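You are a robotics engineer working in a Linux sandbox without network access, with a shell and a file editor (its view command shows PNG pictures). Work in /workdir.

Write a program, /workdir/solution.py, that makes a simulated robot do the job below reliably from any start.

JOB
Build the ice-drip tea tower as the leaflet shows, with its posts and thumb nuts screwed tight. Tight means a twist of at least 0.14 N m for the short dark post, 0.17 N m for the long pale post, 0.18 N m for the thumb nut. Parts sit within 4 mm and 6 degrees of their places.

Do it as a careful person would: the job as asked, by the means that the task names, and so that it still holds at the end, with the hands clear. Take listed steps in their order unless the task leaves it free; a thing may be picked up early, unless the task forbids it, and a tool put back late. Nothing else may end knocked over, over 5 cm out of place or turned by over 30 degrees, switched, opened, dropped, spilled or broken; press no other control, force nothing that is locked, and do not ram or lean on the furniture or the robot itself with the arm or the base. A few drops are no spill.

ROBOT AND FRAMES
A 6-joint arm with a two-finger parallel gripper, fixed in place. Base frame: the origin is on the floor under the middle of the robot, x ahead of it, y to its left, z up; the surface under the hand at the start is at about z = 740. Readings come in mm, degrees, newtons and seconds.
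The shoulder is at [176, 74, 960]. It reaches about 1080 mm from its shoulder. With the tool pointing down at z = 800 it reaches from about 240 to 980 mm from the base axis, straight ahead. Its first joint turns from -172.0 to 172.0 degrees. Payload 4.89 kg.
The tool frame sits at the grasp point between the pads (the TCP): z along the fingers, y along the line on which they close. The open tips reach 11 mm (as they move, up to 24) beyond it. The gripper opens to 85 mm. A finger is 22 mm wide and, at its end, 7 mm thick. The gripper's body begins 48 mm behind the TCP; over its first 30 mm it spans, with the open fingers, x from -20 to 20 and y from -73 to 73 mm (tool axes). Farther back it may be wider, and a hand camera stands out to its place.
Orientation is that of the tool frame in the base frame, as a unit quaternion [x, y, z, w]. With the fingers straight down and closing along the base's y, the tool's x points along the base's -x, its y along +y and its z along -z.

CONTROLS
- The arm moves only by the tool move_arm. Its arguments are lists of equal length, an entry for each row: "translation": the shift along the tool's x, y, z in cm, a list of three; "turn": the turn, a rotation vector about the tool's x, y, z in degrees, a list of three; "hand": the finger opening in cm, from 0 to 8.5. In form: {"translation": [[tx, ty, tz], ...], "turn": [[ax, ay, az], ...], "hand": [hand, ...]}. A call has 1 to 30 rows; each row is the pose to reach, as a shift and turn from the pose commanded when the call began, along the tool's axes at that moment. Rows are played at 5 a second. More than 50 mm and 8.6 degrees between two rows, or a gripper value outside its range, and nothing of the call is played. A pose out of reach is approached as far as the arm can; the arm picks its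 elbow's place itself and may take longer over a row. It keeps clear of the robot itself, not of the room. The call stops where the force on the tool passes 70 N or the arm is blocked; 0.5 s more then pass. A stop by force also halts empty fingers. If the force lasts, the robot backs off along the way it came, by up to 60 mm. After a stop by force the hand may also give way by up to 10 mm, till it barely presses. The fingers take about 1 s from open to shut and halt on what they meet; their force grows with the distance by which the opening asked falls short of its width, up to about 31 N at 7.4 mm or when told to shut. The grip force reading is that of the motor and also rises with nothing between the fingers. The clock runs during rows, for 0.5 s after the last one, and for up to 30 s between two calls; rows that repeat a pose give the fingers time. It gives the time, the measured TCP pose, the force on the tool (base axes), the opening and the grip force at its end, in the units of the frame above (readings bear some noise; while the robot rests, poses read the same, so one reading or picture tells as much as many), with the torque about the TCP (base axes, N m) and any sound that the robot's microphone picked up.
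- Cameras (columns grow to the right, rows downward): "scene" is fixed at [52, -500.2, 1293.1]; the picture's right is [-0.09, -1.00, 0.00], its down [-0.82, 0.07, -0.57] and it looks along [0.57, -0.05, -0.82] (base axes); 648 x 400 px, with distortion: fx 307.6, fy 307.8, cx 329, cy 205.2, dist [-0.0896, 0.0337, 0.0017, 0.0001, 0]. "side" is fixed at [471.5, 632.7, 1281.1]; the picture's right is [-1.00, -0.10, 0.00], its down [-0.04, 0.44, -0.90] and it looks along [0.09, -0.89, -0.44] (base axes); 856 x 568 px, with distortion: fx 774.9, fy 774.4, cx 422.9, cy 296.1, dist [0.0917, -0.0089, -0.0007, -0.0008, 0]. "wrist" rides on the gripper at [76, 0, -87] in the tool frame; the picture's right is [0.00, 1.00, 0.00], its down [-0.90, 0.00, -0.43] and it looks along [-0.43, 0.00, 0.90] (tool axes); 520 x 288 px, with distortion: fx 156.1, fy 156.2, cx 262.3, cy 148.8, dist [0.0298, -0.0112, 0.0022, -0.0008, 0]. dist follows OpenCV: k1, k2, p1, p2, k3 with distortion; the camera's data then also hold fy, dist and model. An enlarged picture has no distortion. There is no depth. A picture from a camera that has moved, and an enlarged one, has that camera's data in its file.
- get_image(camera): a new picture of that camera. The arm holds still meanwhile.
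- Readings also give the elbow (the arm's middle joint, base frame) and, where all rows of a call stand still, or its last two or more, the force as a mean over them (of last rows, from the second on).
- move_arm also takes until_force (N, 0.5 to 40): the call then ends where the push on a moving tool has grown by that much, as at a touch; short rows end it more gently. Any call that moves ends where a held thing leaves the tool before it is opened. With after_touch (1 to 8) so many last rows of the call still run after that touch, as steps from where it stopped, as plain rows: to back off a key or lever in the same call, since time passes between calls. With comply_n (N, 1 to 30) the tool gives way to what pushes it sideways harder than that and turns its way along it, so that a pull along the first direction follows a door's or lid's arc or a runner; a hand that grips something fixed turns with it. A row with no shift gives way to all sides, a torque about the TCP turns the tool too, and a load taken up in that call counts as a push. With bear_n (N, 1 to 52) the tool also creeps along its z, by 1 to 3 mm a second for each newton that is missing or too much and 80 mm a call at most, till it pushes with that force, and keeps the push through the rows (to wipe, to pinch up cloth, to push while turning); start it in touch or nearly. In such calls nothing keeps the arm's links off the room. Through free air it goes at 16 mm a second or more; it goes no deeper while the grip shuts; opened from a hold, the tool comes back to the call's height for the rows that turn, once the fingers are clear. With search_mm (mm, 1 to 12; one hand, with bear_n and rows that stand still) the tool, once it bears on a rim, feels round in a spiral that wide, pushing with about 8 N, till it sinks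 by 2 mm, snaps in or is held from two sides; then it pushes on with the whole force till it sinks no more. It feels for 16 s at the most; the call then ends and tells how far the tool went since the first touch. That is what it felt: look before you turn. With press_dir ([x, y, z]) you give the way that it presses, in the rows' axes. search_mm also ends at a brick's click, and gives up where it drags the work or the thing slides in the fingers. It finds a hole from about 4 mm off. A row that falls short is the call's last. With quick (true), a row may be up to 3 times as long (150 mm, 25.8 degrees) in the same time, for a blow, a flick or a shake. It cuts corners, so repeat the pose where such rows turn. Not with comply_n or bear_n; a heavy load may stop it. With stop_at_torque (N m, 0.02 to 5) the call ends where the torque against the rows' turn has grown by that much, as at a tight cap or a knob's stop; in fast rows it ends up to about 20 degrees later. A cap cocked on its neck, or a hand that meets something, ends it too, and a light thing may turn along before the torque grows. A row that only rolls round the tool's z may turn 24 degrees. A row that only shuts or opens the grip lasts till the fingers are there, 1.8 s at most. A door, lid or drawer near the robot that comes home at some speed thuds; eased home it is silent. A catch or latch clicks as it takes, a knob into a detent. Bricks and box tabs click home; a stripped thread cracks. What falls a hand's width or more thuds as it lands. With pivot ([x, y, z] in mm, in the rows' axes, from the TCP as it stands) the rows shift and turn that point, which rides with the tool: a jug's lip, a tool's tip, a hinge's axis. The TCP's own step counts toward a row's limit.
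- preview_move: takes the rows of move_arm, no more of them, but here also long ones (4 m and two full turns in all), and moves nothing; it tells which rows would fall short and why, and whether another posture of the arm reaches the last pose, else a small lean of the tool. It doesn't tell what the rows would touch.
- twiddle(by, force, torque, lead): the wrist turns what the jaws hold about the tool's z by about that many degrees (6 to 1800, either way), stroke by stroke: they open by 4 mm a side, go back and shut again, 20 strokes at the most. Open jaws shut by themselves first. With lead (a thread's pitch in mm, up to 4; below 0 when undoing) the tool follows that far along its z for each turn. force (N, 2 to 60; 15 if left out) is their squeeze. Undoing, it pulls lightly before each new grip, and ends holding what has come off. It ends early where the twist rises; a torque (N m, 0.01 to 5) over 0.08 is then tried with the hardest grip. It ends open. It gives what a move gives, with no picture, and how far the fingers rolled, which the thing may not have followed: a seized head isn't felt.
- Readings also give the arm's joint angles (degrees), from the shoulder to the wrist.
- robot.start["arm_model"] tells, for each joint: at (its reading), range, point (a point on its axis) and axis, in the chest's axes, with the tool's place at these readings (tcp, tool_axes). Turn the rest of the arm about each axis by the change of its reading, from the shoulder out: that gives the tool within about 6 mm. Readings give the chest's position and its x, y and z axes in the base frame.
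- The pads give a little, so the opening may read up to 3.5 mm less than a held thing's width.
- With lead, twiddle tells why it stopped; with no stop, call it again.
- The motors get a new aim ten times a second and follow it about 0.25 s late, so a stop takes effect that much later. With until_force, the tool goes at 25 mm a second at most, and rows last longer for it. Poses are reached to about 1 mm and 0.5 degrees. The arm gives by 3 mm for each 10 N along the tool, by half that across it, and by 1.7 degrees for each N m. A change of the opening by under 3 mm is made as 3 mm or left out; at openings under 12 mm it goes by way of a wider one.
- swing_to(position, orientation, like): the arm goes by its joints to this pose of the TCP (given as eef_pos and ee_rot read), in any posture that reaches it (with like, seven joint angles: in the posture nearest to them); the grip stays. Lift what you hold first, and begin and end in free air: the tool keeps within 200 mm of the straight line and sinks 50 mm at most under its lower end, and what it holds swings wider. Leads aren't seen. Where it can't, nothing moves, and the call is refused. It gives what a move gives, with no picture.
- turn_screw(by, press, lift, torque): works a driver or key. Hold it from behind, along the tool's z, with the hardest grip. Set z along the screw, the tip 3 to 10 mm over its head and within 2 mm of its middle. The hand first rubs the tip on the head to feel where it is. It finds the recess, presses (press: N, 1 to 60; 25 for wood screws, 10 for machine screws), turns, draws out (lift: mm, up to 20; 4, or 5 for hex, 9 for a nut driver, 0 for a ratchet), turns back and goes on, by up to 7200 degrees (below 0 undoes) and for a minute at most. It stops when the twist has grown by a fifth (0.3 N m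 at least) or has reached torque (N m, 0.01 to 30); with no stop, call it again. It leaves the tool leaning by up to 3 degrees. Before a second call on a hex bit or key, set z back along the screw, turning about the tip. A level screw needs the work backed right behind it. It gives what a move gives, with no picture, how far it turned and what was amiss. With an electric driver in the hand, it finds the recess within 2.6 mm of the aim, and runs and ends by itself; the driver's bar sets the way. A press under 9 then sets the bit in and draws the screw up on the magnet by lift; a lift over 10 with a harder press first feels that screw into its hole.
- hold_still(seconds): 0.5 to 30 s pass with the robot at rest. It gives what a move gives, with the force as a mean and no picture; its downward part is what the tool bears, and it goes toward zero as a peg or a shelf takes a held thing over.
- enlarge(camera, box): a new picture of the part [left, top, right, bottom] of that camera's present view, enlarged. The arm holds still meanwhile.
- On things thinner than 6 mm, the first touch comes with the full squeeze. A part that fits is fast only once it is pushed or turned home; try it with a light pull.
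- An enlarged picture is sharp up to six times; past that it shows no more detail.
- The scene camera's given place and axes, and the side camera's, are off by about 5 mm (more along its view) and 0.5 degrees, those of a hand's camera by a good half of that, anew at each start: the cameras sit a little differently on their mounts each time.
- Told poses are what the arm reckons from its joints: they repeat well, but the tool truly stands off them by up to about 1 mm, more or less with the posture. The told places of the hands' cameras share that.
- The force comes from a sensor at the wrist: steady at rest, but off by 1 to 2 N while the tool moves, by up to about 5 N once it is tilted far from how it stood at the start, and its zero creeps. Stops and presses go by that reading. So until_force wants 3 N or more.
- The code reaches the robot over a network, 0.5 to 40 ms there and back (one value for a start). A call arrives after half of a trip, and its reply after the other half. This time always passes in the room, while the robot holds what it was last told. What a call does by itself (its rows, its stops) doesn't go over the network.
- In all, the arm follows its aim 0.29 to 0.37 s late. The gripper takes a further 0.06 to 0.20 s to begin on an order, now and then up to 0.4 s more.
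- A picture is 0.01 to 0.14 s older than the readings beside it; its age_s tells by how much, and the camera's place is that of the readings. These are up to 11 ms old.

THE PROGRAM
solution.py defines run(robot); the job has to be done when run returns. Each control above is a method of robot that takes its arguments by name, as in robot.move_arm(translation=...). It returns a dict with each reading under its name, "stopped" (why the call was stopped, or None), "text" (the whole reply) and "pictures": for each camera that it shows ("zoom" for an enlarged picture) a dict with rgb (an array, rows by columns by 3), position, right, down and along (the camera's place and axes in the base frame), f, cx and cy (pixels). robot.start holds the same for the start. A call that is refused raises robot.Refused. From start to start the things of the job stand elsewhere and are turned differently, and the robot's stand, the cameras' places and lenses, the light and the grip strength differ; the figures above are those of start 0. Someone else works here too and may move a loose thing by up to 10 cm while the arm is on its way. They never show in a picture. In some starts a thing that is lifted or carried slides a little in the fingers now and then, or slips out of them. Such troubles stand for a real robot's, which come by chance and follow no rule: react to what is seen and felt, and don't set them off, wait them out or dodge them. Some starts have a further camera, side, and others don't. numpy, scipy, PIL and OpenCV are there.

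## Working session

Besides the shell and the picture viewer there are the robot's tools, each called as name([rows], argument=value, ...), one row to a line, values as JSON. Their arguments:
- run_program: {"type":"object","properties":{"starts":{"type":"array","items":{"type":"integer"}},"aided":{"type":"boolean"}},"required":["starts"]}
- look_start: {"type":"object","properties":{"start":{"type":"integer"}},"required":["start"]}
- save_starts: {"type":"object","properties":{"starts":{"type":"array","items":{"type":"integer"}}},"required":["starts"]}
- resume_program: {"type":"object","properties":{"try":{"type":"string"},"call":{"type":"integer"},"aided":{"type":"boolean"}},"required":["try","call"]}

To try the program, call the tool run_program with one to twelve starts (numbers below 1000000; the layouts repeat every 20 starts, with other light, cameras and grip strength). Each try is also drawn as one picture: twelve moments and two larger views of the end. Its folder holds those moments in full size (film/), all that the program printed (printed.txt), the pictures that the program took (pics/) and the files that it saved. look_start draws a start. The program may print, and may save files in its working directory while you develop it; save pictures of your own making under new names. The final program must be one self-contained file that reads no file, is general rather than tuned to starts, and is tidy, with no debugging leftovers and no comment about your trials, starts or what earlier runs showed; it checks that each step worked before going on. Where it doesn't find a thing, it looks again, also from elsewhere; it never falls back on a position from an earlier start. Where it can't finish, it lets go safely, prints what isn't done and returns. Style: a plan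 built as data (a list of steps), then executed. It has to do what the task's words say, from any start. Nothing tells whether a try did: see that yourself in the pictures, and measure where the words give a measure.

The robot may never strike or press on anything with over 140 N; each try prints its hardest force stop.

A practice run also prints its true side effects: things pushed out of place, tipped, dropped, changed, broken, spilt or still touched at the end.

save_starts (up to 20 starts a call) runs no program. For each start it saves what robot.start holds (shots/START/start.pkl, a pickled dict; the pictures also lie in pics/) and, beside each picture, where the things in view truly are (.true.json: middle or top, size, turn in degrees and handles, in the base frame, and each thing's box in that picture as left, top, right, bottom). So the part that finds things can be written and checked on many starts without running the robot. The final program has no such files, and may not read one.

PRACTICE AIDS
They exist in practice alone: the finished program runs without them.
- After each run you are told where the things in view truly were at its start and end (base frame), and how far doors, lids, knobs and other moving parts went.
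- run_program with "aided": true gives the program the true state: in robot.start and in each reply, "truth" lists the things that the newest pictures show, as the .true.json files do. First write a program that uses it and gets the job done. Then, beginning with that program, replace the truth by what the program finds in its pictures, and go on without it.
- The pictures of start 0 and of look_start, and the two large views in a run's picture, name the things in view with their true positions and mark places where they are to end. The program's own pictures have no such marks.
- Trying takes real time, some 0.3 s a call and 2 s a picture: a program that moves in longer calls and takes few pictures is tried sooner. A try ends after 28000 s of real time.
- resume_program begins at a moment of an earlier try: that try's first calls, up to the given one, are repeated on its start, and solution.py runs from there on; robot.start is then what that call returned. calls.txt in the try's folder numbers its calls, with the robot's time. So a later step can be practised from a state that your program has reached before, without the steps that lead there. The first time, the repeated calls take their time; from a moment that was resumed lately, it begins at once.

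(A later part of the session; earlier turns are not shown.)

run_program(starts=[112,113,114,115,101,107,109,119], aided=false)

```text
start 112: the program ran to its end; ended at 1398 s after 512 calls; force stops 0; side effects: none; picture: runs/023_start112/film.png
truly, at the start (base frame, mm): tower base middle [637.0, -358.0, 757.0], turned 153.0 degrees; glass beaker middle [494.0, -513.0, 773.0], turned -157.0 degrees; tower shelf middle [894.0, -182.0, 757.0], turned -121.0 degrees; seat ring middle [242.0, -621.0, 749.0], turned -64.0 degrees; tower shelf middle [971.0, -228.0, 757.0], turned -121.0 degrees; seat ring middle [467.0, -294.0, 749.0], turned 38.0 degrees; leaf funnel middle [750.0, -557.0, 776.0], turned 168.0 degrees; leaf basket middle [364.0, -599.0, 758.0], turned -47.0 degrees; drip plate middle [454.0, -415.0, 748.0], turned 82.0 degrees; ice funnel middle [693.0, -698.0, 768.0], turned -118.0 degrees; funnel lid middle [294.0, -511.0, 748.0], turned -127.0 degrees; valve needle middle [551.0, -739.0, 796.0], turned -117.0 degrees; short dark post middle [704.0, -224.0, 752.0], turned 116.0 degrees; long pale post middle [761.0, -88.0, 797.0], turned -138.0 degrees; thumb nut middle [808.0, -61.0, 748.0], turned 171.0 degrees; short dark post middle [637.0, -139.0, 752.0], turned 23.0 degrees
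truly, at the end (base frame, mm): tower base middle [637.0, -357.0, 757.0], turned 153.0 degrees; glass beaker middle [636.0, -358.0, 791.0], turned -134.0 degrees; tower shelf middle [637.0, -358.0, 951.0], turned 153.0 degrees; seat ring middle [637.0, -357.0, 852.0], turned -46.0 degrees; tower shelf middle [636.0, -357.0, 847.0], turned -27.0 degrees; seat ring middle [636.0, -358.0, 956.0], turned 44.0 degrees; leaf funnel middle [637.0, -357.0, 871.0], turned 179.0 degrees; leaf basket middle [638.0, -358.0, 897.0], turned -11.0 degrees; drip plate middle [639.0, -357.0, 916.0], turned 101.0 degrees; ice funnel middle [636.0, -357.0, 985.0], turned -53.0 degrees; funnel lid middle [636.0, -357.0, 1033.0], turned -87.0 degrees; valve needle middle [636.0, -358.0, 1008.0], turned -102.0 degrees; short dark post middle [570.0, -323.0, 813.0], turned 113.0 degrees; long pale post middle [570.0, -323.0, 909.0], turned -138.0 degrees; thumb nut middle [570.0, -323.0, 964.0], turned 128.0 degrees; short dark post middle [704.0, -392.0, 813.0], turned 113.0 degrees
The tower is built, its posts and nuts screwed tight.
built 17 t 1397.6

start 113: the program ran to its end; ended at 1634 s after 625 calls; force stops 0; side effects: none; picture: runs/023_start113/film.png
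truly, at the start (base frame, mm): tower base middle [489.0, -392.0, 757.0], turned -125.0 degrees; glass beaker middle [624.0, -485.0, 773.0], turned 47.0 degrees; tower shelf middle [660.0, -217.0, 757.0], turned -139.0 degrees; seat ring middle [206.0, -414.0, 749.0], turned -97.0 degrees; tower shelf middle [718.0, -286.0, 757.0], turned -139.0 degrees; seat ring middle [166.0, -704.0, 749.0], turned 156.0 degrees; leaf funnel middle [100.0, -597.0, 776.0], turned 114.0 degrees; leaf basket middle [656.0, -676.0, 758.0], turned -153.0 degrees; drip plate middle [260.0, -465.0, 748.0], turned -27.0 degrees; ice funnel middle [522.0, -582.0, 786.0], turned 126.0 degrees; funnel lid middle [459.0, -767.0, 748.0], turned -30.0 degrees; valve needle middle [297.0, -724.0, 796.0], turned -136.0 degrees; short dark post middle [341.0, -317.0, 752.0], turned 104.0 degrees; long pale post middle [583.0, -107.0, 797.0], turned -108.0 degrees; thumb nut middle [688.0, -514.0, 748.0], turned 96.0 degrees; short dark post middle [808.0, -339.0, 752.0], turned -13.0 degrees
truly, at the end (base frame, mm): tower base middle [489.0, -392.0, 757.0], turned -124.0 degrees; glass beaker middle [490.0, -392.0, 791.0], turned 22.0 degrees; tower shelf middle [490.0, -391.0, 951.0], turned -124.0 degrees; seat ring middle [489.0, -391.0, 956.0], turned -61.0 degrees; tower shelf middle [489.0, -392.0, 847.0], turned 56.0 degrees; seat ring middle [490.0, -391.0, 852.0], turned 162.0 degrees; leaf funnel middle [490.0, -391.0, 871.0], turned 136.0 degrees; leaf basket middle [489.0, -392.0, 897.0], turned -177.0 degrees; drip plate middle [490.0, -392.0, 916.0], turned -29.0 degrees; ice funnel middle [488.0, -391.0, 985.0], turned 159.0 degrees; funnel lid middle [488.0, -391.0, 1033.0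], turned -5.0 degrees; valve needle middle [489.0, -392.0, 1008.0], turned -99.0 degrees; short dark post middle [446.0, -454.0, 813.0], turned -149.0 degrees; long pale post middle [446.0, -454.0, 909.0], turned -165.0 degrees; thumb nut middle [531.0, -330.0, 964.0], turned 89.0 degrees; short dark post middle [531.0, -330.0, 813.0], turned -134.0 degrees
second dark post: the arm was stopped (stopped in row 3: the held thing left the tool; the commanded pose is now the measured one)
ice funnel: the arm was stopped (stopped in row 3: the held thing left the tool; the commanded pose is now the measured one)
The tower is built, its posts and nuts screwed tight.
built 17 t 1633.5

start 114: the program ran to its end; ended at 1348 s after 497 calls; force stops 0; side effects: none; picture: runs/023_start114/film.png
truly, at the start (base frame, mm): tower base middle [524.0, -377.0, 757.0], turned 48.0 degrees; glass beaker middle [423.0, -521.0, 773.0], turned -18.0 degrees; tower shelf middle [711.0, -188.0, 757.0], turned -153.0 degrees; seat ring middle [521.0, -229.0, 749.0], turned 58.0 degrees; tower shelf middle [752.0, -268.0, 757.0], turned -153.0 degrees; seat ring middle [175.0, -642.0, 749.0], turned 95.0 degrees; leaf funnel middle [316.0, -499.0, 776.0], turned 83.0 degrees; leaf basket middle [390.0, -327.0, 758.0], turned -158.0 degrees; drip plate middle [205.0, -559.0, 748.0], turned -12.0 degrees; ice funnel middle [587.0, -496.0, 786.0], turned 27.0 degrees; funnel lid middle [347.0, -860.0, 748.0], turned 24.0 degrees; valve needle middle [364.0, -731.0, 796.0], turned -140.0 degrees; short dark post middle [846.0, 0.0, 752.0], turned 164.0 degrees; long pale post middle [623.0, -101.0, 797.0], turned -133.0 degrees; thumb nut middle [721.0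, -459.0, 748.0], turned -77.0 degrees; short dark post middle [413.0, -215.0, 752.0], turned -91.0 degrees
truly, at the end (base frame, mm): tower base middle [524.0, -376.0, 757.0], turned 48.0 degrees; glass beaker middle [525.0, -377.0, 791.0], turned -34.0 degrees; tower shelf middle [525.0, -376.0, 951.0], turned 48.0 degrees; seat ring middle [524.0, -376.0, 956.0], turned 42.0 degrees; tower shelf middle [524.0, -376.0, 847.0], turned 47.0 degrees; seat ring middle [525.0, -375.0, 852.0], turned 103.0 degrees; leaf funnel middle [525.0, -375.0, 871.0], turned 73.0 degrees; leaf basket middle [524.0, -376.0, 897.0], turned 174.0 degrees; drip plate middle [524.0, -376.0, 916.0], turned -9.0 degrees; ice funnel middle [524.0, -376.0, 985.0], turned 73.0 degrees; funnel lid middle [523.0, -375.0, 1033.0], turned 37.0 degrees; valve needle middle [524.0, -375.0, 1008.0], turned -114.0 degrees; short dark post middle [574.0, -321.0, 813.0], turned -126.0 degrees; long pale post middle [474.0, -432.0, 909.0], turned -157.0 degrees; thumb nut middle [574.0, -321.0, 964.0], turned -82.0 degrees; short dark post middle [474.0, -432.0, 813.0], turned 99.0 degrees
The tower is built, its posts and nuts screwed tight.
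built 17 t 1347.6

start 115: the program ran to its end; ended at 1448 s after 524 calls; force stops 0; side effects: none; picture: runs/023_start115/film.png
truly, at the start (base frame, mm): tower base middle [580.0, -394.0, 757.0], turned -137.0 degrees; glass beaker middle [487.0, -332.0, 773.0], turned -143.0 degrees; tower shelf middle [801.0, -227.0, 757.0], turned -141.0 degrees; seat ring middle [524.0, -252.0, 749.0], turned 170.0 degrees; tower shelf middle [858.0, -297.0, 757.0], turned -141.0 degrees; seat ring middle [328.0, -594.0, 749.0], turned -6.0 degrees; leaf funnel middle [548.0, -630.0, 764.0], turned 120.0 degrees; leaf basket middle [353.0, -778.0, 758.0], turned -114.0 degrees; drip plate middle [463.0, -811.0, 748.0], turned -171.0 degrees; ice funnel middle [626.0, -722.0, 786.0], turned -137.0 degrees; funnel lid middle [321.0, -402.0, 748.0], turned 84.0 degrees; valve needle middle [395.0, -710.0, 796.0], turned -132.0 degrees; short dark post middle [629.0, -77.0, 752.0], turned 52.0 degrees; long pale post middle [698.0, -210.0, 797.0], turned -116.0 degrees; thumb nut middle [652.0, -492.0, 748.0], turned 115.0 degrees; short dark post middle [979.0, -78.0, 752.0], turned -46.0 degrees
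truly, at the end (base frame, mm): tower base middle [580.0, -394.0, 757.0], turned -137.0 degrees; glass beaker middle [581.0, -394.0, 791.0], turned 178.0 degrees; tower shelf middle [581.0, -394.0, 951.0], turned 43.0 degrees; seat ring middle [580.0, -394.0, 956.0], turned 166.0 degrees; tower shelf middle [580.0, -395.0, 847.0], turned 43.0 degrees; seat ring middle [581.0, -395.0, 852.0], turned -17.0 degrees; leaf funnel middle [580.0, -395.0, 871.0], turned 63.0 degrees; leaf basket middle [580.0, -394.0, 897.0], turned -125.0 degrees; drip plate middle [581.0, -394.0, 916.0], turned 160.0 degrees; ice funnel middle [580.0, -394.0, 985.0], turned -116.0 degrees; funnel lid middle [580.0, -394.0, 1033.0], turned 109.0 degrees; valve needle middle [580.0, -394.0, 1008.0], turned -103.0 degrees; short dark post middle [525.0, -445.0, 813.0], turned 96.0 degrees; long pale post middle [525.0, -445.0, 909.0], turned -164.0 degrees; thumb nut middle [635.0, -343.0, 964.0], turned 97.0 degrees; short dark post middle [635.0, -343.0, 813.0], turned 108.0 degrees
The tower is built, its posts and nuts screwed tight.
built 17 t 1447.5

start 101: the program ran to its end; ended at 1368 s after 492 calls; force stops 0; side effects: none; picture: runs/023_start101/film.png
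truly, at the start (base frame, mm): tower base middle [495.0, -450.0, 757.0], turned -124.0 degrees; glass beaker middle [158.0, -670.0, 773.0], turned -119.0 degrees; tower shelf middle [720.0, -293.0, 757.0], turned -122.0 degrees; seat ring middle [402.0, -370.0, 749.0], turned 139.0 degrees; tower shelf middle [796.0, -341.0, 757.0], turned -122.0 degrees; seat ring middle [625.0, -759.0, 749.0], turned 128.0 degrees; leaf funnel middle [623.0, -530.0, 776.0], turned 10.0 degrees; leaf basket middle [210.0, -916.0, 758.0], turned -164.0 degrees; drip plate middle [325.0, -585.0, 748.0], turned -126.0 degrees; ice funnel middle [556.0, -628.0, 786.0], turned -10.0 degrees; funnel lid middle [546.0, -852.0, 748.0], turned 132.0 degrees; valve needle middle [263.0, -819.0, 796.0], turned -136.0 degrees; short dark post middle [803.0, -70.0, 752.0], turned -142.0 degrees; long pale post middle [565.0, -300.0, 797.0], turned -121.0 degrees; thumb nut middle [525.0, -243.0, 748.0], turned 95.0 degrees; short dark post middle [641.0, -111.0, 752.0], turned 0.0 degrees
truly, at the end (base frame, mm): tower base middle [495.0, -449.0, 757.0], turned -124.0 degrees; glass beaker middle [496.0, -449.0, 791.0], turned -101.0 degrees; tower shelf middle [494.0, -449.0, 951.0], turned 56.0 degrees; seat ring middle [495.0, -449.0, 956.0], turned 137.0 degrees; tower shelf middle [496.0, -449.0, 847.0], turned -124.0 degrees; seat ring middle [495.0, -450.0, 852.0], turned 58.0 degrees; leaf funnel middle [496.0, -450.0, 871.0], turned -11.0 degrees; leaf basket middle [496.0, -450.0, 897.0], turned -177.0 degrees; drip plate middle [496.0, -450.0, 916.0], turned -124.0 degrees; ice funnel middle [496.0, -450.0, 985.0], turned -7.0 degrees; funnel lid middle [496.0, -449.0, 1033.0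], turned 144.0 degrees; valve needle middle [496.0, -449.0, 1008.0], turned -108.0 degrees; short dark post middle [536.0, -387.0, 813.0], turned 105.0 degrees; long pale post middle [453.0, -511.0, 909.0], turned -106.0 degrees; thumb nut middle [453.0, -511.0, 964.0], turned 57.0 degrees; short dark post middle [453.0, -511.0, 813.0], turned -149.0 degrees
The tower is built, its posts and nuts screwed tight.
built 17 t 1368.0

start 107: the program ran to its end; ended at 1442 s after 549 calls; force stops 0; side effects: none; picture: runs/023_start107/film.png
truly, at the start (base frame, mm): tower base middle [433.0, -360.0, 757.0], turned 158.0 degrees; glass beaker middle [286.0, -468.0, 773.0], turned -21.0 degrees; tower shelf middle [705.0, -222.0, 757.0], turned -108.0 degrees; seat ring middle [502.0, -520.0, 749.0], turned 147.0 degrees; tower shelf middle [790.0, -250.0, 757.0], turned -108.0 degrees; seat ring middle [586.0, -616.0, 749.0], turned 97.0 degrees; leaf funnel middle [672.0, -449.0, 776.0], turned -88.0 degrees; leaf basket middle [323.0, -744.0, 758.0], turned 71.0 degrees; drip plate middle [195.0, -441.0, 748.0], turned 127.0 degrees; ice funnel middle [561.0, -728.0, 786.0], turned 0.0 degrees; funnel lid middle [397.0, -866.0, 748.0], turned 172.0 degrees; valve needle middle [246.0, -644.0, 796.0], turned -141.0 degrees; short dark post middle [468.0, -167.0, 752.0], turned 134.0 degrees; long pale post middle [573.0, -302.0, 797.0], turned -152.0 degrees; thumb nut middle [545.0, -220.0, 748.0], turned 171.0 degrees; short dark post middle [823.0, -21.0, 752.0], turned 132.0 degrees
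truly, at the end (base frame, mm): tower base middle [433.0, -360.0, 757.0], turned 158.0 degrees; glass beaker middle [433.0, -360.0, 791.0], turned 6.0 degrees; tower shelf middle [433.0, -361.0, 951.0], turned -22.0 degrees; seat ring middle [434.0, -362.0, 956.0], turned 160.0 degrees; tower shelf middle [432.0, -360.0, 847.0], turned -22.0 degrees; seat ring middle [432.0, -359.0, 852.0], turned 96.0 degrees; leaf funnel middle [431.0, -359.0, 871.0], turned -88.0 degrees; leaf basket middle [432.0, -359.0, 897.0], turned 105.0 degrees; drip plate middle [432.0, -360.0, 916.0], turned 164.0 degrees; ice funnel middle [434.0, -362.0, 985.0], turned 19.0 degrees; funnel lid middle [434.0, -362.0, 1033.0], turned -156.0 degrees; valve needle middle [434.0, -362.0, 1008.0], turned -105.0 degrees; short dark post middle [503.0, -388.0, 813.0], turned -77.0 degrees; long pale post middle [503.0, -388.0, 909.0], turned 146.0 degrees; thumb nut middle [363.0, -332.0, 964.0], turned 77.0 degrees; short dark post middle [363.0, -332.0, 813.0], turned 89.0 degrees
first nut: the arm was stopped (stopped in row 10: the held thing left the tool; the commanded pose is now the measured one)
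The tower is built, its posts and nuts screwed tight.
built 17 t 1442.4

start 109: the program ran to its end; ended at 1429 s after 537 calls; force stops 0; side effects: none; picture: runs/023_start109/film.png
truly, at the start (base frame, mm): tower base middle [629.0, -285.0, 757.0], turned 54.0 degrees; glass beaker middle [453.0, -387.0, 773.0], turned 62.0 degrees; tower shelf middle [831.0, -91.0, 757.0], turned -131.0 degrees; seat ring middle [670.0, -522.0, 749.0], turned -32.0 degrees; tower shelf middle [899.0, -150.0, 757.0], turned -131.0 degrees; seat ring middle [260.0, -343.0, 749.0], turned -173.0 degrees; leaf funnel middle [244.0, -578.0, 776.0], turned 52.0 degrees; leaf basket middle [359.0, -478.0, 758.0], turned 105.0 degrees; drip plate middle [387.0, -326.0, 748.0], turned -30.0 degrees; ice funnel middle [571.0, -656.0, 786.0], turned 116.0 degrees; funnel lid middle [378.0, -747.0, 748.0], turned 149.0 degrees; valve needle middle [367.0, -623.0, 796.0], turned -136.0 degrees; short dark post middle [630.0, 30.0, 752.0], turned -134.0 degrees; long pale post middle [588.0, -68.0, 797.0], turned -109.0 degrees; thumb nut middle [553.0, -103.0, 748.0], turned 140.0 degrees; short dark post middle [725.0, -81.0, 752.0], turned 59.0 degrees
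truly, at the end (base frame, mm): tower base middle [629.0, -285.0, 757.0], turned 53.0 degrees; glass beaker middle [629.0, -286.0, 791.0], turned 40.0 degrees; tower shelf middle [629.0, -285.0, 951.0], turned 53.0 degrees; seat ring middle [630.0, -285.0, 852.0], turned -57.0 degrees; tower shelf middle [629.0, -285.0, 847.0], turned 54.0 degrees; seat ring middle [629.0, -285.0, 956.0], turned -135.0 degrees; leaf funnel middle [630.0, -285.0, 871.0], turned 58.0 degrees; leaf basket middle [630.0, -285.0, 897.0], turned 98.0 degrees; drip plate middle [631.0, -285.0, 916.0], turned -51.0 degrees; ice funnel middle [630.0, -286.0, 985.0], turned 147.0 degrees; funnel lid middle [630.0, -286.0, 1033.0], turned 164.0 degrees; valve needle middle [629.0, -287.0, 1008.0], turned -94.0 degrees; short dark post middle [584.0, -345.0, 813.0], turned -77.0 degrees; long pale post middle [584.0, -345.0, 909.0], turned -153.0 degrees; thumb nut middle [584.0, -345.0, 964.0], turned 96.0 degrees; short dark post middle [674.0, -224.0, 813.0], turned 119.0 degrees
The tower is built, its posts and nuts screwed tight.
built 17 t 1429.3

start 119: the program ran to its end; ended at 1356 s after 497 calls; force stops 0; side effects: none; picture: runs/023_start119/film.png
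truly, at the start (base frame, mm): tower base middle [472.0, -366.0, 757.0], turned 58.0 degrees; glass beaker middle [430.0, -639.0, 773.0], turned 57.0 degrees; tower shelf middle [699.0, -163.0, 757.0], turned -143.0 degrees; seat ring middle [116.0, -424.0, 749.0], turned 41.0 degrees; tower shelf middle [752.0, -235.0, 757.0], turned -143.0 degrees; seat ring middle [241.0, -448.0, 749.0], turned 160.0 degrees; leaf funnel middle [659.0, -389.0, 776.0], turned 161.0 degrees; leaf basket middle [208.0, -524.0, 758.0], turned 128.0 degrees; drip plate middle [285.0, -313.0, 748.0], turned -26.0 degrees; ice funnel middle [45.0, -533.0, 786.0], turned 146.0 degrees; funnel lid middle [315.0, -750.0, 748.0], turned -166.0 degrees; valve needle middle [252.0, -639.0, 796.0], turned -135.0 degrees; short dark post middle [479.0, -118.0, 752.0], turned 179.0 degrees; long pale post middle [577.0, -32.0, 797.0], turned -172.0 degrees; thumb nut middle [392.0, -165.0, 748.0], turned 131.0 degrees; short dark post middle [368.0, -262.0, 752.0], turned -77.0 degrees
truly, at the end (base frame, mm): tower base middle [472.0, -365.0, 757.0], turned 58.0 degrees; glass beaker middle [472.0, -365.0, 791.0], turned 55.0 degrees; tower shelf middle [473.0, -366.0, 951.0], turned 58.0 degrees; seat ring middle [473.0, -365.0, 956.0], turned 77.0 degrees; tower shelf middle [472.0, -365.0, 847.0], turned 57.0 degrees; seat ring middle [472.0, -366.0, 852.0], turned 166.0 degrees; leaf funnel middle [473.0, -366.0, 871.0], turned 131.0 degrees; leaf basket middle [472.0, -367.0, 897.0], turned 140.0 degrees; drip plate middle [471.0, -366.0, 916.0], turned -34.0 degrees; ice funnel middle [472.0, -365.0, 985.0], turned 161.0 degrees; funnel lid middle [472.0, -364.0, 1033.0], turned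 -141.0 degrees; valve needle middle [473.0, -365.0, 1008.0], turned -108.0 degrees; short dark post middle [512.0, -302.0, 813.0], turned -12.0 degrees; long pale post middle [432.0, -429.0, 909.0], turned 140.0 degrees; thumb nut middle [432.0, -429.0, 965.0], turned 101.0 degrees; short dark post middle [432.0, -429.0, 813.0], turned 93.0 degrees
The tower is built, its posts and nuts screwed tight.
built 17 t 1355.8
```

```bash
cd /workdir && ./lg.sh $(cd runs; ls -d 023_*) | cut -c1-200 | head -90
```

```text
== 023_start101
lid: 1270 c431 < choose (<grasp lid yaw285 lean24 skew24 open76 along0>,T[ 260. -600. 740.])
== 023_start107
first dark p: 75 c49 track view22 change [-0. -0.1 0.3] [ 0.1 -0. ] sup 0.42 z25.3 tilt0.2
second dark : 206 c85 confirm view32 False <dark post [ 468.2 -167.5 752.5] tilt90 s0.78> moved [0. 0. 0.] 0.0
second dark : 206 c85 < take False
second dark : 206 c85 > find_again <dark post [ 468.2 -167.5 752.5] tilt90 s0.78>
second dark : 213 c90 locate dark post (view33,view34) (<dark post [ 491.2 -279.9 752.5] tilt90 s0.68>)
second dark : 229 c97 locate closer (view35,view36,view37) (<dark post [ 477. -267.1 752.5] tilt90 s0.85>)
first nut: 850 c352 . move 12 hand 19.0 stopped in row 10: the held thing left the tool [ 667.4 -144.4 855.8] F [ 0. 0. -0.9] op 18.8 0.0
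first nut: 850 c352 !! TROUBLE the arm was stopped (stopped in row 10: the held thing left the tool; the commanded pose is now the measured one)
first nut: 850 c352 > recover first nut
first nut: 894 c388 > find_again <nut [ 660.2 -140.6 748.6] tilt0 s0.82> ()
first nut: 906 c394 locate nut (view134,view135) (<nut [ 645.2 -153.4 749.2] tilt3 s0.84>)
first nut: 920 c401 locate closer (view136,view137,view138) (<nut [ 644.9 -153.3 748.5] tilt0 s0.78>)
lid: 1382 c512 track view172 change [-0. 0.2 -0. ] [-0.1 3.2] sup 0.85 z311.9 tilt3.4
== 023_start109
second dark : 228 c92 > find_again <dark post [700. -60. 752.5] tilt90 s0.80>
second dark : 238 c98 locate dark post (view33,view34) (<dark post [699.1 -59.6 752.5] tilt90 s0.82>)
second dark : 253 c105 locate closer (view35,view36,view37) (<dark post [699.3 -59.6 752.5] tilt90 s0.82>)
second dark : 267 c112 confirm view40 True <dark post [698.9 -58.9 752.5] tilt90 s0.33> moved [ 0.5 -0.5 0. ] 0.0
basket: 766 c296 confirm view96 False <basket [ 359.3 -477.6 758. ] tilt0 s0.85> moved [0. 0. 0.] 0.0
basket: 766 c296 < take False
basket: 766 c296 > find_again <basket [ 359.3 -477.6 758. ] tilt0 s0.85>
basket: 773 c301 locate basket (view97,view98) (<basket [ 404.1 -410.1 758. ] tilt0 s0.89>)
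basket: 787 c307 locate closer (view99,view100,view101) (<basket [ 404.4 -410.3 758. ] tilt0 s0.69>)
needle: 1412 c526 track view168 change [-0. -0.1 0. ] [-3. 0.6] sup 0.57 z216.9 tilt2.9
== 023_start112
lower shelf: 361 c140 < choose (<grasp shelf yaw239 lean-36 skew36 open74 along0>,None)
first nut: 829 c345 . move 6 hand 19.0 SEARCH stopped in row 6: sank [0.4, 1.6, -2.3] [ 570.1 -322.7 990. ] F [ 0.8 -0.8 0.9] op 27.9 28.2
ice funnel: 1220 c412 < choose (<grasp ice funnel yaw152 lean-12 skew102 open76 along0>,T[ 486.1 -617.9 768. ])
ice funnel: 1252 c429 > find_again <ice funnel [ 460. -580. 768.] tilt90 s0.67>
ice funnel: 1259 c434 locate ice funnel (view136,view137) (<ice funnel [ 459.5 -580.7 768. ] tilt90 s0.56>)
ice funnel: 1277 c441 locate closer (view138,view139,view140) (<ice funnel [ 458.9 -579.5 768. ] tilt90 s0.65>)
ice funnel: 1277 c441 < choose (<grasp ice funnel yaw305 lean36 skew54 open76 along0>,None)
ice funnel: 1290 c447 confirm view143 True <ice funnel [ 456.8 -570.8 768. ] tilt90 s0.38> moved [-2.1 8.6 0. ] 1.0
ice funnel: 1298 c452 track view144 change [-0.2 -0.1 -1. ] [ 0.2 -0.2] sup 0.44 z248.7 tilt0.3
ice funnel: 1304 c455 track view145 change [ 0. -0.2 0.2] [0.1 0.1] sup 0.44 z208.9 tilt0.6
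== 023_start113
: 77 c44 locate ice funnel (view19,view20) (<ice funnel [ 521.6 -582.5 786. ] tilt0 s0.39>)
: 99 c51 locate closer (view21,view22,view23) (<ice funnel [ 522.1 -582.9 786.8] tilt0 s0.58>)
second dark : 274 c102 . move 3 hand 19.9 stopped in row 3: the held thing left the tool [ 338.7 -308. 802.4] F [-0.8 0.1 -1.3] op 19.6 0.0
second dark : 274 c102 !! TROUBLE the arm was stopped (stopped in row 3: the held thing left the tool; the commanded pose is now the measured one)
second dark : 274 c102 > recover second dark post
second dark : 319 c138 > find_again <dark post [ 341.2 -318.5 752.5] tilt90 s0.76> ()
second dark : 330 c143 locate dark post (view55,view56) (<dark post [ 336.7 -319.4 752.5] tilt90 s0.70>)
second dark : 344 c150 locate closer (view57,view58,view59) (<dark post [ 336.9 -319.1 752.5] tilt90 s0.75>)
first pale p: 568 c246 track view89 change [ 0.3 -0.1 2.2] [-0.1 -0. ] sup 0.77 z141.3 tilt0.4
lower ring: 802 c294 confirm view103 False <ring [ 165.7 -704.4 749. ] tilt0 s0.89> moved [0. 0. 0.] 0.0
lower ring: 802 c294 < take False
lower ring: 802 c294 > find_again <ring [ 165.7 -704.4 749. ] tilt0 s0.89>
lower ring: 809 c299 locate ring (view104,view105) (<ring [ 196.8 -650.7 749. ] tilt0 s0.86>)
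lower ring: 824 c306 locate closer (view106,view107,view108) (<ring [ 197. -650.3 749. ] tilt0 s0.81>)
upper shelf: 994 c413 . move 6 hand 45.0 SEARCH stopped in row 6: sank [-1.0, 0.5, -17.9] [ 484.7 -398.7 964.8] F [-0.5 -0.8 -0.1] op 54.0 41.2
upper shelf: 994 c414 track view143 change [-0.1 -0.2 -0.1] [-0. -3.8] sup 0.86 z205.3 tilt0.9
ice funnel: 1435 c508 . move 3 hand 47.0 stopped in row 3: the held thing left the tool [ 521.9 -582. 861.7] F [ 0.7 0.5 -0.6] op 46.8 0.1
ice funnel: 1435 c508 !! TROUBLE the arm was stopped (stopped in row 3: the held thing left the tool; the commanded pose is now the measured one)
ice funnel: 1435 c508 > recover ice funnel
ice funnel: 1480 c544 > find_again <ice funnel [ 522. -582.7 786. ] tilt0 s0.69> ()
ice funnel: 1489 c549 locate ice funnel (view188,view189) (<ice funnel [ 521.3 -582.1 786. ] tilt0 s0.42>)
ice funnel: 1513 c556 locate closer (view190,view191,view192) (<ice funnel [ 521.8 -582.3 786.8] tilt0 s0.59>)
needle: 1615 c614 track view211 change [-0. -0.1 0. ] [ 3. -0.] sup 0.44 z217.4 tilt3.1
== 023_start114
first dark p: 71 c45 confirm view21 False <dark post [847.8 -0.6 752.5] tilt90 s0.76> moved [0. 0. 0.] 0.0
first dark p: 71 c45 < take False
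first dark p: 71 c45 > find_again <dark post [847.8 -0.6 752.5] tilt90 s0.76>
first dark p: 78 c50 locate dark post (view22,view23) (<dark post [937. 13. 752.5] tilt90 s0.75>)
first dark p: 91 c56 locate closer (view24,view25,view26) (<dark post [936.4 13.2 753.3] tilt90 s0.83>)
needle: 1331 c486 track view157 change [-0.1 0. 0.2] [2.9 0.9] sup 0.54 z216.9 tilt3.3
== 023_start115
first dark p: 79 c51 > find_again <dark post [820. -20. 752.5] tilt90 s0.84>
first dark p: 86 c56 locate dark post (view22,view23) (<dark post [819.6 -19.8 752.5] tilt90 s0.81>)
first dark p: 102 c63 locate closer (view24,view25,view26) (<dark post [819.8 -20. 752.5] tilt90 s0.85>)
first dark p: 150 c91 track view34 change [ 0. -0.1 3.5] [0.1 0.2] sup 0.78 z52.5 tilt0.5
second pale : 598 c230 track view76 change [ 0.4 -0.2 2.9] [-0. 0.2] sup 0.78 z141.2 tilt0.1
lower ring: 719 c257 track view84 change [ 0.2 -0.3 -3.3] [ 0. -0.] sup 0.87 z137.4 tilt0.1
leaf funnel: 736 c268 < choose (<grasp leaf funnel yaw-117 lean-24 skew33 open68 along12>,None) cpu1.2
leaf funnel: 755 c279 track view91 change [-0.3 -0.2 2.9] [-5.8 2.8] sup 0.56 z141.2 tilt6.0
second nut: 1124 c417 . move 6 hand 19.0 SEARCH stopped in row 6: sank [-1.3, 1.2, -2.6] [ 525.6 -445.8 989.9] F [-1.8 -1. -0.4] op 28.5 34.8
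needle: 1419 c509 track view162 change [ 0.1 -0.2 6.4] [0.8 1.9] sup 0.73 z316.8 tilt2.2
needle: 1430 c513 track view163 change [-0.2 -0.2 -0.3] [0.1 3.5] sup 0.73 z217.9 tilt3.6
== 023_start119
```

View /workdir/runs/023_start113/film.png

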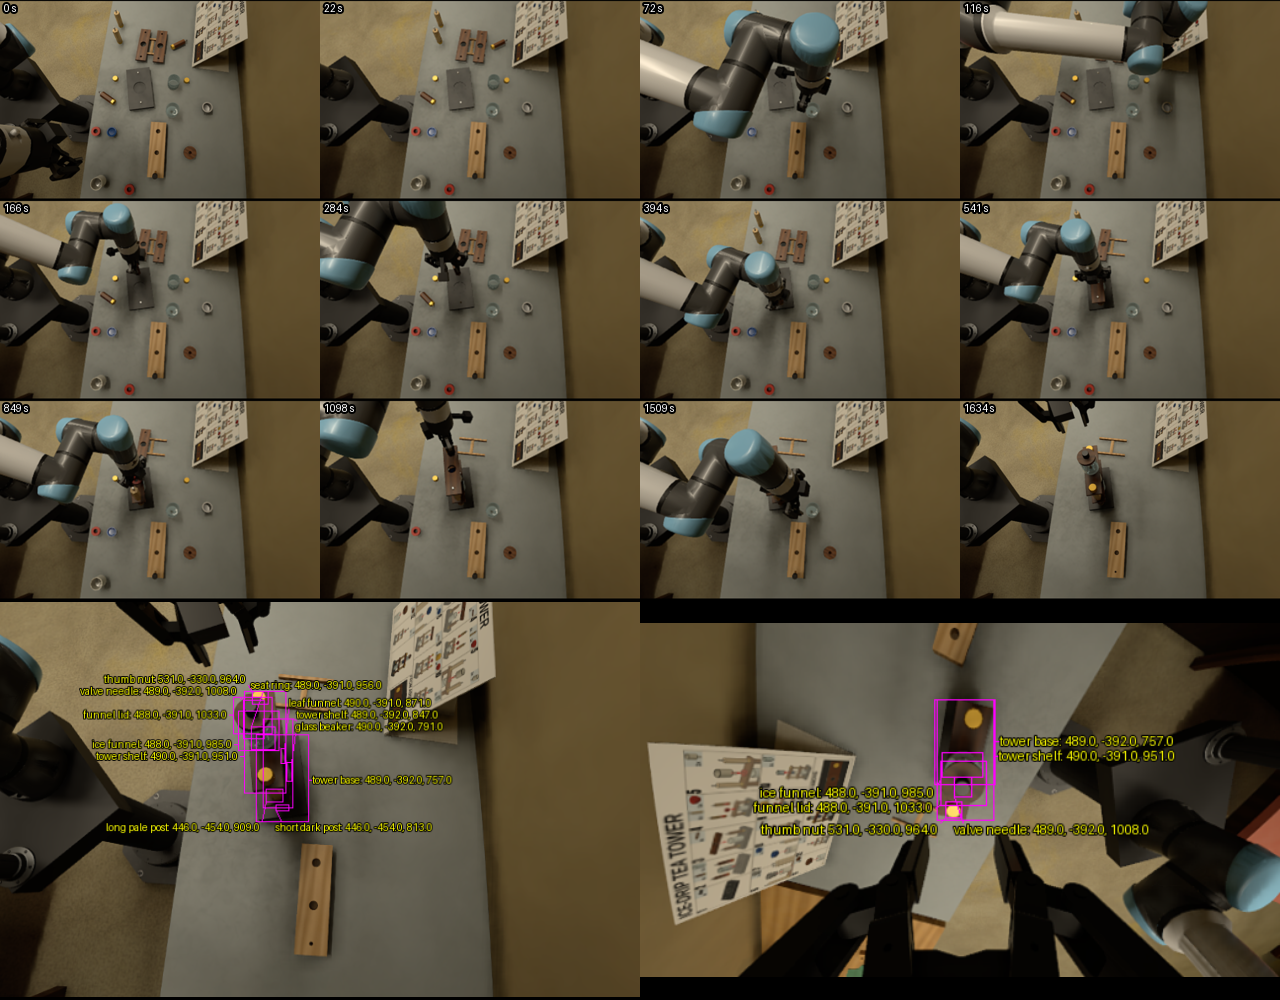

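```bash
cd /workdir && cat xb.sh; tail -n 40 x4.py; grep -n twiddle runs/023_start119/log.txt | cut -c1-420 | head -12; ls runs/023_start119
```

```text
#!/bin/bash
# xb.sh exp.py : sources + experiment
cd /workdir
(cat src/[a-y]_*.py; echo; cat $1) > solution.py; python3 -m py_compile solution.py

def _run(robot):
    import re
    seed = int(re.search(r'start(\d+)', os.getcwd())[1])
    b = Builder(robot); b.begin()
    names = [['ring', 'nut', 'needle', 'beaker'], ['plate', 'basket', 'ice funnel', 'lid'], ['lid', 'leaf funnel', 'nut', 'ring'], ['basket', 'needle', 'plate', 'ice funnel']][seed % 4]
    for name in names:
        try:
            part = min(b.room.named(name), key=lambda p: abs(flat_distance(p.middle, b.kin.origin) - 600))
            step = Step(name, name, 'base', 130, 10); b.snags = []
            for _ in range(2):
                tilts = (100,) if name == 'needle' else (180,) if part.fallen else (112,) if name in ('ring', 'plate', 'lid') else (90,)
                for tilt, spot, turned in itertools.product(tilts, b.free_spots(part), (180, 0, 90, 270)):
                    place = resting(part.kind, spot, b.azimuth(spot) + turned, tilt, TABLE + (20 if 99 < tilt < 170 else 2))
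                    g, c = b.carrying(b.grasps(part), place)
                    if g is not None: break
                if g is None or not b.take(g): print(name, 'cannot be upset'); break
                b.move(shifted(b.arm.aim, Z * 34), 12)
                b.travel(b.placing(part, b.hold, place, b.width)[0]); b.let_go(); LOG('!! INJECT upset', name)
                b.part = part; b.find_again(part); part = b.room.things[-1]
                if part.tilt > 160 or name == 'needle': break
            b.part = part; t0 = b.part.tilt; t = _S['t']
            rest = [p for p in b.room.named(name) if p is not b.part]
            for i, p in enumerate(rest): b.built[f'x{i}'] = p
            b.fetch(step); b.watch_load()
            print(name, f'fell to tilt {t0:.0f}; righted in {_S["t"]-t:.0f} s', true_of(b.held))
            b.park(b.standing_places(b.held))
            for i, p in enumerate(rest): del b.built[f'x{i}']
        except Trouble as e:
            print(name, 'TROUBLE', e); b.built = {'base': b.built['base']}
            try: b.free_hand()
            except Trouble: pass
59:[ 177.0 c75 p29]     . twiddle {'by': 1800, 'force': 20, 'torque': 0.203, 'lead': 1.25} t: 177.0 | eef_pos: [512.5, -301.2, 835.4] | mean force: [0.32, 0.37, -0.26] | wrist_torque: [-0.06, 0.06, 0.01] | opening: 38.0 | fingers rolled: 1050.0 | strokes: 7
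60:[ 194.6 c77 p29]     . twiddle {'by': 1800, 'force': 20, 'torque': 0.203, 'lead': 1.25} t: 194.6 | eef_pos: [512.4, -300.9, 834.1] | mean force: [-0.13, 0.39, -0.26] | wrist_torque: [-0.04, -0.03, 0.0] | opening: 42.6 | fingers rolled: 19.0 | strokes: 2 | stopped: the twist at the wrist rose to the torque asked for
98:[ 316.3 c117 p41]     . twiddle {'by': 1800, 'force': 20, 'torque': 0.203, 'lead': 1.25} t: 316.3 | eef_pos: [433.5, -428.9, 835.0] | mean force: [0.14, 0.42, 0.27] | wrist_torque: [-0.08, 0.05, 0.0] | opening: 38.0 | fingers rolled: 1050.0 | strokes: 7
99:[ 333.9 c119 p41]     . twiddle {'by': 1800, 'force': 20, 'torque': 0.203, 'lead': 1.25} t: 333.9 | eef_pos: [433.1, -428.8, 834.1] | mean force: [0.18, 0.54, 0.16] | wrist_torque: [-0.07, 0.02, -0.01] | opening: 42.6 | fingers rolled: 19.0 | strokes: 2 | stopped: the twist at the wrist rose to the torque asked for
163:[ 494.5 c187 p63]     . twiddle {'by': 1800, 'force': 20, 'torque': 0.2465, 'lead': 1.25} t: 494.5 | eef_pos: [512.5, -301.4, 940.4] | mean force: [0.09, 0.07, 0.5] | wrist_torque: [-0.02, 0.02, 0.01] | opening: 38.0 | fingers rolled: 1050.0 | strokes: 7
164:[ 513.4 c189 p63]     . twiddle {'by': 1800, 'force': 20, 'torque': 0.2465, 'lead': 1.25} t: 513.4 | eef_pos: [511.9, -301.0, 937.9] | mean force: [0.23, 0.4, -0.08] | wrist_torque: [-0.04, 0.04, 0.0] | opening: 43.3 | fingers rolled: 38.0 | strokes: 2 | stopped: the twist at the wrist rose to the torque asked for
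187:[ 613.7 c214 p71]     . twiddle {'by': 1800, 'force': 20, 'torque': 0.2465, 'lead': 1.25} t: 613.7 | eef_pos: [432.8, -428.2, 938.6] | mean force: [0.07, 0.41, 0.35] | wrist_torque: [-0.05, 0.02, 0.01] | opening: 38.0 | fingers rolled: 1050.0 | strokes: 7
188:[ 632.5 c216 p71]     . twiddle {'by': 1800, 'force': 20, 'torque': 0.2465, 'lead': 1.25} t: 632.5 | eef_pos: [432.9, -428.7, 938.4] | mean force: [-0.17, 0.17, 0.01] | wrist_torque: [-0.03, 0.02, -0.01] | opening: 43.7 | fingers rolled: 39.0 | strokes: 2 | stopped: the twist at the wrist rose to the torque asked for
326:[ 922.1 c365 p118]     . twiddle {'by': 1800, 'force': 20, 'torque': 0.261, 'lead': 1.25} t: 922.1 | eef_pos: [512.4, -301.4, 986.5] | mean force: [0.05, 0.66, 0.4] | wrist_torque: [-0.03, 0.04, 0.01] | opening: 44.1 | fingers rolled: 1050.0 | strokes: 7
327:[ 992.2 c367 p118]     . twiddle {'by': 1800, 'force': 20, 'torque': 0.261, 'lead': 1.25} t: 992.2 | eef_pos: [512.8, -301.2, 982.4] | mean force: [-0.18, 0.47, 0.04] | wrist_torque: [-0.05, -0.01, -0.01] | opening: 43.7 | fingers rolled: 1050.0 | strokes: 7
328:[1011.6 c369 p118]     . twiddle {'by': 1800, 'force': 20, 'torque': 0.261, 'lead': 1.25} t: 1011.6 | eef_pos: [512.6, -301.2, 982.8] | mean force: [0.3, 0.92, 0.43] | wrist_torque: [-0.11, 0.07, -0.01] | opening: 42.9 | fingers rolled: 79.0 | strokes: 3 | stopped: the twist at the wrist rose to the torque asked for
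352:[1107.0 c394 p126]     . twiddle {'by': 1800, 'force': 20, 'torque': 0.261, 'lead': 1.25} t: 1107.0 | eef_pos: [432.9, -428.4, 988.1] | mean force: [-0.32, 0.22, 0.76] | wrist_torque: [0.02, -0.03, -0.02] | opening: 43.7 | fingers rolled: 1050.0 | strokes: 7
calls.txt
film
film.png
log.txt
pics
printed.txt
solution.py
start.pkl
state_125.pkl
state_147.pkl
state_169.pkl
state_195.pkl
state_222.pkl
state_244.pkl
state_266.pkl
state_288.pkl
state_310.pkl
state_332.pkl
state_375.pkl
state_404.pkl
state_41.pkl
state_426.pkl
state_449.pkl
state_470.pkl
state_83.pkl
views
```

```bash
cd /workdir && sed -n '215,218p;398,402p' runs/023_start119/calls.txt | cut -c1-200; grep -n twiddle runs/023_start119/calls.txt | cut -c1-120; cat > solution.py <<'E'
def run(robot):
    def roll(a, hand=0.0):
        r = robot.move_arm(translation=[[0, 0, 0]] * 2, turn=[[0, 0, a]] * 2, hand=[hand] * 2)
        return r['wrist_torque'][2]
    r = robot.move_arm(translation=[[0, 0, 0]] * 8, turn=[[0, 0, 0]] * 8, hand=[0.0] * 8)
    print('opening', r['opening'], r['wrist_torque'])
    print('loosening, torque per 1.5 deg:', [roll(-1.5) for _ in range(22)])
E
```

```text
215 618.1 s move_arm
216 632.5 s twiddle
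217 633.8 s move_arm
218 636.3 s move_arm
398 1198.5 s twiddle
399 1199.5 s move_arm
400 1201.5 s move_arm
401 1201.5 s enlarge
402 1206.3 s move_arm
75:75 177.0 s twiddle
77:77 194.6 s twiddle
117:117 316.3 s twiddle
119:119 333.9 s twiddle
187:187 494.5 s twiddle
189:189 513.4 s twiddle
214:214 613.7 s twiddle
216:216 632.5 s twiddle
365:365 922.1 s twiddle
367:367 992.2 s twiddle
369:369 1011.6 s twiddle
394:394 1107.0 s twiddle
396:396 1178.6 s twiddle
398:398 1198.5 s twiddle
```

resume_program(try="023_start119", call=216)

```text
start 119: the program ran to its end; ended at 658 s after 23 calls; force stops 0; side effects: it high0 is still touched; picture: runs/024_start119/film.png
truly, at the start (base frame, mm): tower base middle [472.0, -366.0, 757.0], turned 58.0 degrees; glass beaker middle [430.0, -639.0, 773.0], turned 57.0 degrees; tower shelf middle [699.0, -163.0, 757.0], turned -143.0 degrees; seat ring middle [116.0, -424.0, 749.0], turned 41.0 degrees; tower shelf middle [752.0, -235.0, 757.0], turned -143.0 degrees; seat ring middle [241.0, -448.0, 749.0], turned 160.0 degrees; leaf funnel middle [659.0, -389.0, 776.0], turned 161.0 degrees; leaf basket middle [208.0, -524.0, 758.0], turned 128.0 degrees; drip plate middle [285.0, -313.0, 748.0], turned -26.0 degrees; ice funnel middle [45.0, -533.0, 786.0], turned 146.0 degrees; funnel lid middle [315.0, -750.0, 748.0], turned -166.0 degrees; valve needle middle [252.0, -639.0, 796.0], turned -135.0 degrees; short dark post middle [479.0, -118.0, 752.0], turned 179.0 degrees; long pale post middle [577.0, -32.0, 797.0], turned -172.0 degrees; thumb nut middle [392.0, -165.0, 748.0], turned 131.0 degrees; short dark post middle [368.0, -262.0, 752.0], turned -77.0 degrees
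truly, at the end (base frame, mm): tower base middle [472.0, -365.0, 757.0], turned 58.0 degrees; glass beaker middle [472.0, -365.0, 791.0], turned 55.0 degrees; tower shelf middle [699.0, -163.0, 757.0], turned -143.0 degrees; seat ring middle [116.0, -424.0, 749.0], turned 41.0 degrees; tower shelf middle [472.0, -365.0, 847.0], turned 57.0 degrees; seat ring middle [241.0, -448.0, 749.0], turned 160.0 degrees; leaf funnel middle [659.0, -389.0, 776.0], turned 161.0 degrees; leaf basket middle [208.0, -524.0, 758.0], turned 128.0 degrees; drip plate middle [285.0, -313.0, 748.0], turned -26.0 degrees; ice funnel middle [45.0, -533.0, 786.0], turned 146.0 degrees; funnel lid middle [315.0, -750.0, 748.0], turned -166.0 degrees; valve needle middle [252.0, -639.0, 796.0], turned -135.0 degrees; short dark post middle [512.0, -302.0, 813.0], turned -12.0 degrees; long pale post middle [432.0, -429.0, 909.0], turned 173.0 degrees; thumb nut middle [392.0, -165.0, 748.0], turned 131.0 degrees; short dark post middle [432.0, -429.0, 813.0], turned 93.0 degrees
opening 28.5 [-0.02, 0.04, 0.0]
loosening, torque per 1.5 deg: [-0.15, -0.15, -0.1, -0.11, -0.11, -0.07, -0.07, -0.07, -0.07, -0.05, -0.04, -0.03, -0.03, -0.03, -0.02, -0.03, -0.03, -0.02, -0.03, -0.03, -0.01, -0.01]
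```

resume_program(try="023_start119", call=398)

```text
start 119: the program ran to its end; ended at 1224 s after 23 calls; force stops 0; side effects: it nut0 is still touched; picture: runs/025_start119/film.png
truly, at the start (base frame, mm): tower base middle [472.0, -366.0, 757.0], turned 58.0 degrees; glass beaker middle [430.0, -639.0, 773.0], turned 57.0 degrees; tower shelf middle [699.0, -163.0, 757.0], turned -143.0 degrees; seat ring middle [116.0, -424.0, 749.0], turned 41.0 degrees; tower shelf middle [752.0, -235.0, 757.0], turned -143.0 degrees; seat ring middle [241.0, -448.0, 749.0], turned 160.0 degrees; leaf funnel middle [659.0, -389.0, 776.0], turned 161.0 degrees; leaf basket middle [208.0, -524.0, 758.0], turned 128.0 degrees; drip plate middle [285.0, -313.0, 748.0], turned -26.0 degrees; ice funnel middle [45.0, -533.0, 786.0], turned 146.0 degrees; funnel lid middle [315.0, -750.0, 748.0], turned -166.0 degrees; valve needle middle [252.0, -639.0, 796.0], turned -135.0 degrees; short dark post middle [479.0, -118.0, 752.0], turned 179.0 degrees; long pale post middle [577.0, -32.0, 797.0], turned -172.0 degrees; thumb nut middle [392.0, -165.0, 748.0], turned 131.0 degrees; short dark post middle [368.0, -262.0, 752.0], turned -77.0 degrees
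truly, at the end (base frame, mm): tower base middle [472.0, -365.0, 757.0], turned 58.0 degrees; glass beaker middle [472.0, -365.0, 791.0], turned 55.0 degrees; tower shelf middle [473.0, -366.0, 951.0], turned 58.0 degrees; seat ring middle [116.0, -424.0, 749.0], turned 41.0 degrees; tower shelf middle [472.0, -365.0, 847.0], turned 57.0 degrees; seat ring middle [472.0, -366.0, 852.0], turned 166.0 degrees; leaf funnel middle [473.0, -366.0, 871.0], turned 131.0 degrees; leaf basket middle [472.0, -367.0, 897.0], turned 140.0 degrees; drip plate middle [471.0, -366.0, 916.0], turned -34.0 degrees; ice funnel middle [45.0, -533.0, 786.0], turned 146.0 degrees; funnel lid middle [315.0, -750.0, 748.0], turned -166.0 degrees; valve needle middle [252.0, -639.0, 796.0], turned -135.0 degrees; short dark post middle [512.0, -302.0, 813.0], turned -12.0 degrees; long pale post middle [432.0, -429.0, 909.0], turned 140.0 degrees; thumb nut middle [432.0, -429.0, 965.0], turned 134.0 degrees; short dark post middle [432.0, -429.0, 813.0], turned 93.0 degrees
opening 28.5 [-0.02, 0.02, 0.0]
loosening, torque per 1.5 deg: [-0.14, -0.13, -0.12, -0.11, -0.1, -0.08, -0.07, -0.07, -0.07, -0.05, -0.04, -0.04, -0.04, -0.04, -0.03, -0.04, -0.03, -0.05, -0.03, -0.03, -0.04, -0.03]
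```

```bash
cd /workdir && cat > solution.py <<'E'
from scipy.spatial.transform import Rotation as R
def run(robot):
    def roll(a, hand=0.0):
        r = robot.move_arm(translation=[[0, 0, 0]] * 2, turn=[[0, 0, a]] * 2, hand=[hand] * 2)
        return round(float((q0.inv() * R.from_quat(r['ee_rot'])).as_rotvec(degrees=True)[2]), 1), r['wrist_torque'][2]
    r = robot.move_arm(translation=[[0, 0, 0]] * 8, turn=[[0, 0, 0]] * 8, hand=[0.0] * 8)
    q0 = R.from_quat(r['ee_rot'])
    print('opening', r['opening'], r['wrist_torque'])
    print('tightening:', [roll(0.7) for _ in range(14)])
    print('loosening:', [roll(-0.7) for _ in range(14)])
E
```

```text
(no output)
```

resume_program(try="023_start119", call=398)

```text
start 119: the program ran to its end; ended at 1230 s after 29 calls; force stops 0; side effects: it nut0 is still touched; picture: runs/026_start119/film.png
truly, at the start (base frame, mm): tower base middle [472.0, -366.0, 757.0], turned 58.0 degrees; glass beaker middle [430.0, -639.0, 773.0], turned 57.0 degrees; tower shelf middle [699.0, -163.0, 757.0], turned -143.0 degrees; seat ring middle [116.0, -424.0, 749.0], turned 41.0 degrees; tower shelf middle [752.0, -235.0, 757.0], turned -143.0 degrees; seat ring middle [241.0, -448.0, 749.0], turned 160.0 degrees; leaf funnel middle [659.0, -389.0, 776.0], turned 161.0 degrees; leaf basket middle [208.0, -524.0, 758.0], turned 128.0 degrees; drip plate middle [285.0, -313.0, 748.0], turned -26.0 degrees; ice funnel middle [45.0, -533.0, 786.0], turned 146.0 degrees; funnel lid middle [315.0, -750.0, 748.0], turned -166.0 degrees; valve needle middle [252.0, -639.0, 796.0], turned -135.0 degrees; short dark post middle [479.0, -118.0, 752.0], turned 179.0 degrees; long pale post middle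 [577.0, -32.0, 797.0], turned -172.0 degrees; thumb nut middle [392.0, -165.0, 748.0], turned 131.0 degrees; short dark post middle [368.0, -262.0, 752.0], turned -77.0 degrees
truly, at the end (base frame, mm): tower base middle [472.0, -365.0, 757.0], turned 58.0 degrees; glass beaker middle [472.0, -365.0, 791.0], turned 55.0 degrees; tower shelf middle [473.0, -366.0, 951.0], turned 58.0 degrees; seat ring middle [116.0, -424.0, 749.0], turned 41.0 degrees; tower shelf middle [472.0, -365.0, 847.0], turned 57.0 degrees; seat ring middle [472.0, -366.0, 852.0], turned 166.0 degrees; leaf funnel middle [473.0, -366.0, 871.0], turned 131.0 degrees; leaf basket middle [472.0, -367.0, 897.0], turned 140.0 degrees; drip plate middle [471.0, -366.0, 916.0], turned -34.0 degrees; ice funnel middle [45.0, -533.0, 786.0], turned 146.0 degrees; funnel lid middle [315.0, -750.0, 748.0], turned -166.0 degrees; valve needle middle [252.0, -639.0, 796.0], turned -135.0 degrees; short dark post middle [512.0, -302.0, 813.0], turned -12.0 degrees; long pale post middle [432.0, -429.0, 909.0], turned 140.0 degrees; thumb nut middle [432.0, -429.0, 965.0], turned 106.0 degrees; short dark post middle [432.0, -429.0, 813.0], turned 93.0 degrees
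opening 28.5 [-0.02, 0.02, 0.0]
tightening: [(0.6, 0.16), (1.4, 0.17), (2.1, 0.2), (2.8, 0.19), (3.4, 0.18), (4.2, 0.17), (5.0, 0.14), (5.2, 0.18), (5.9, 0.15), (6.8, 0.15), (7.5, 0.14), (8.3, 0.11), (9.0, 0.17), (9.7, 0.17)]
loosening: [(9.6, -0.24), (8.9, -0.22), (8.2, -0.2), (7.5, -0.17), (6.6, -0.18), (5.8, -0.16), (5.6, -0.16), (4.9, -0.14), (3.9, -0.13), (3.1, -0.12), (2.4, -0.11), (2.0, -0.11), (1.2, -0.12), (0.3, -0.1)]
```

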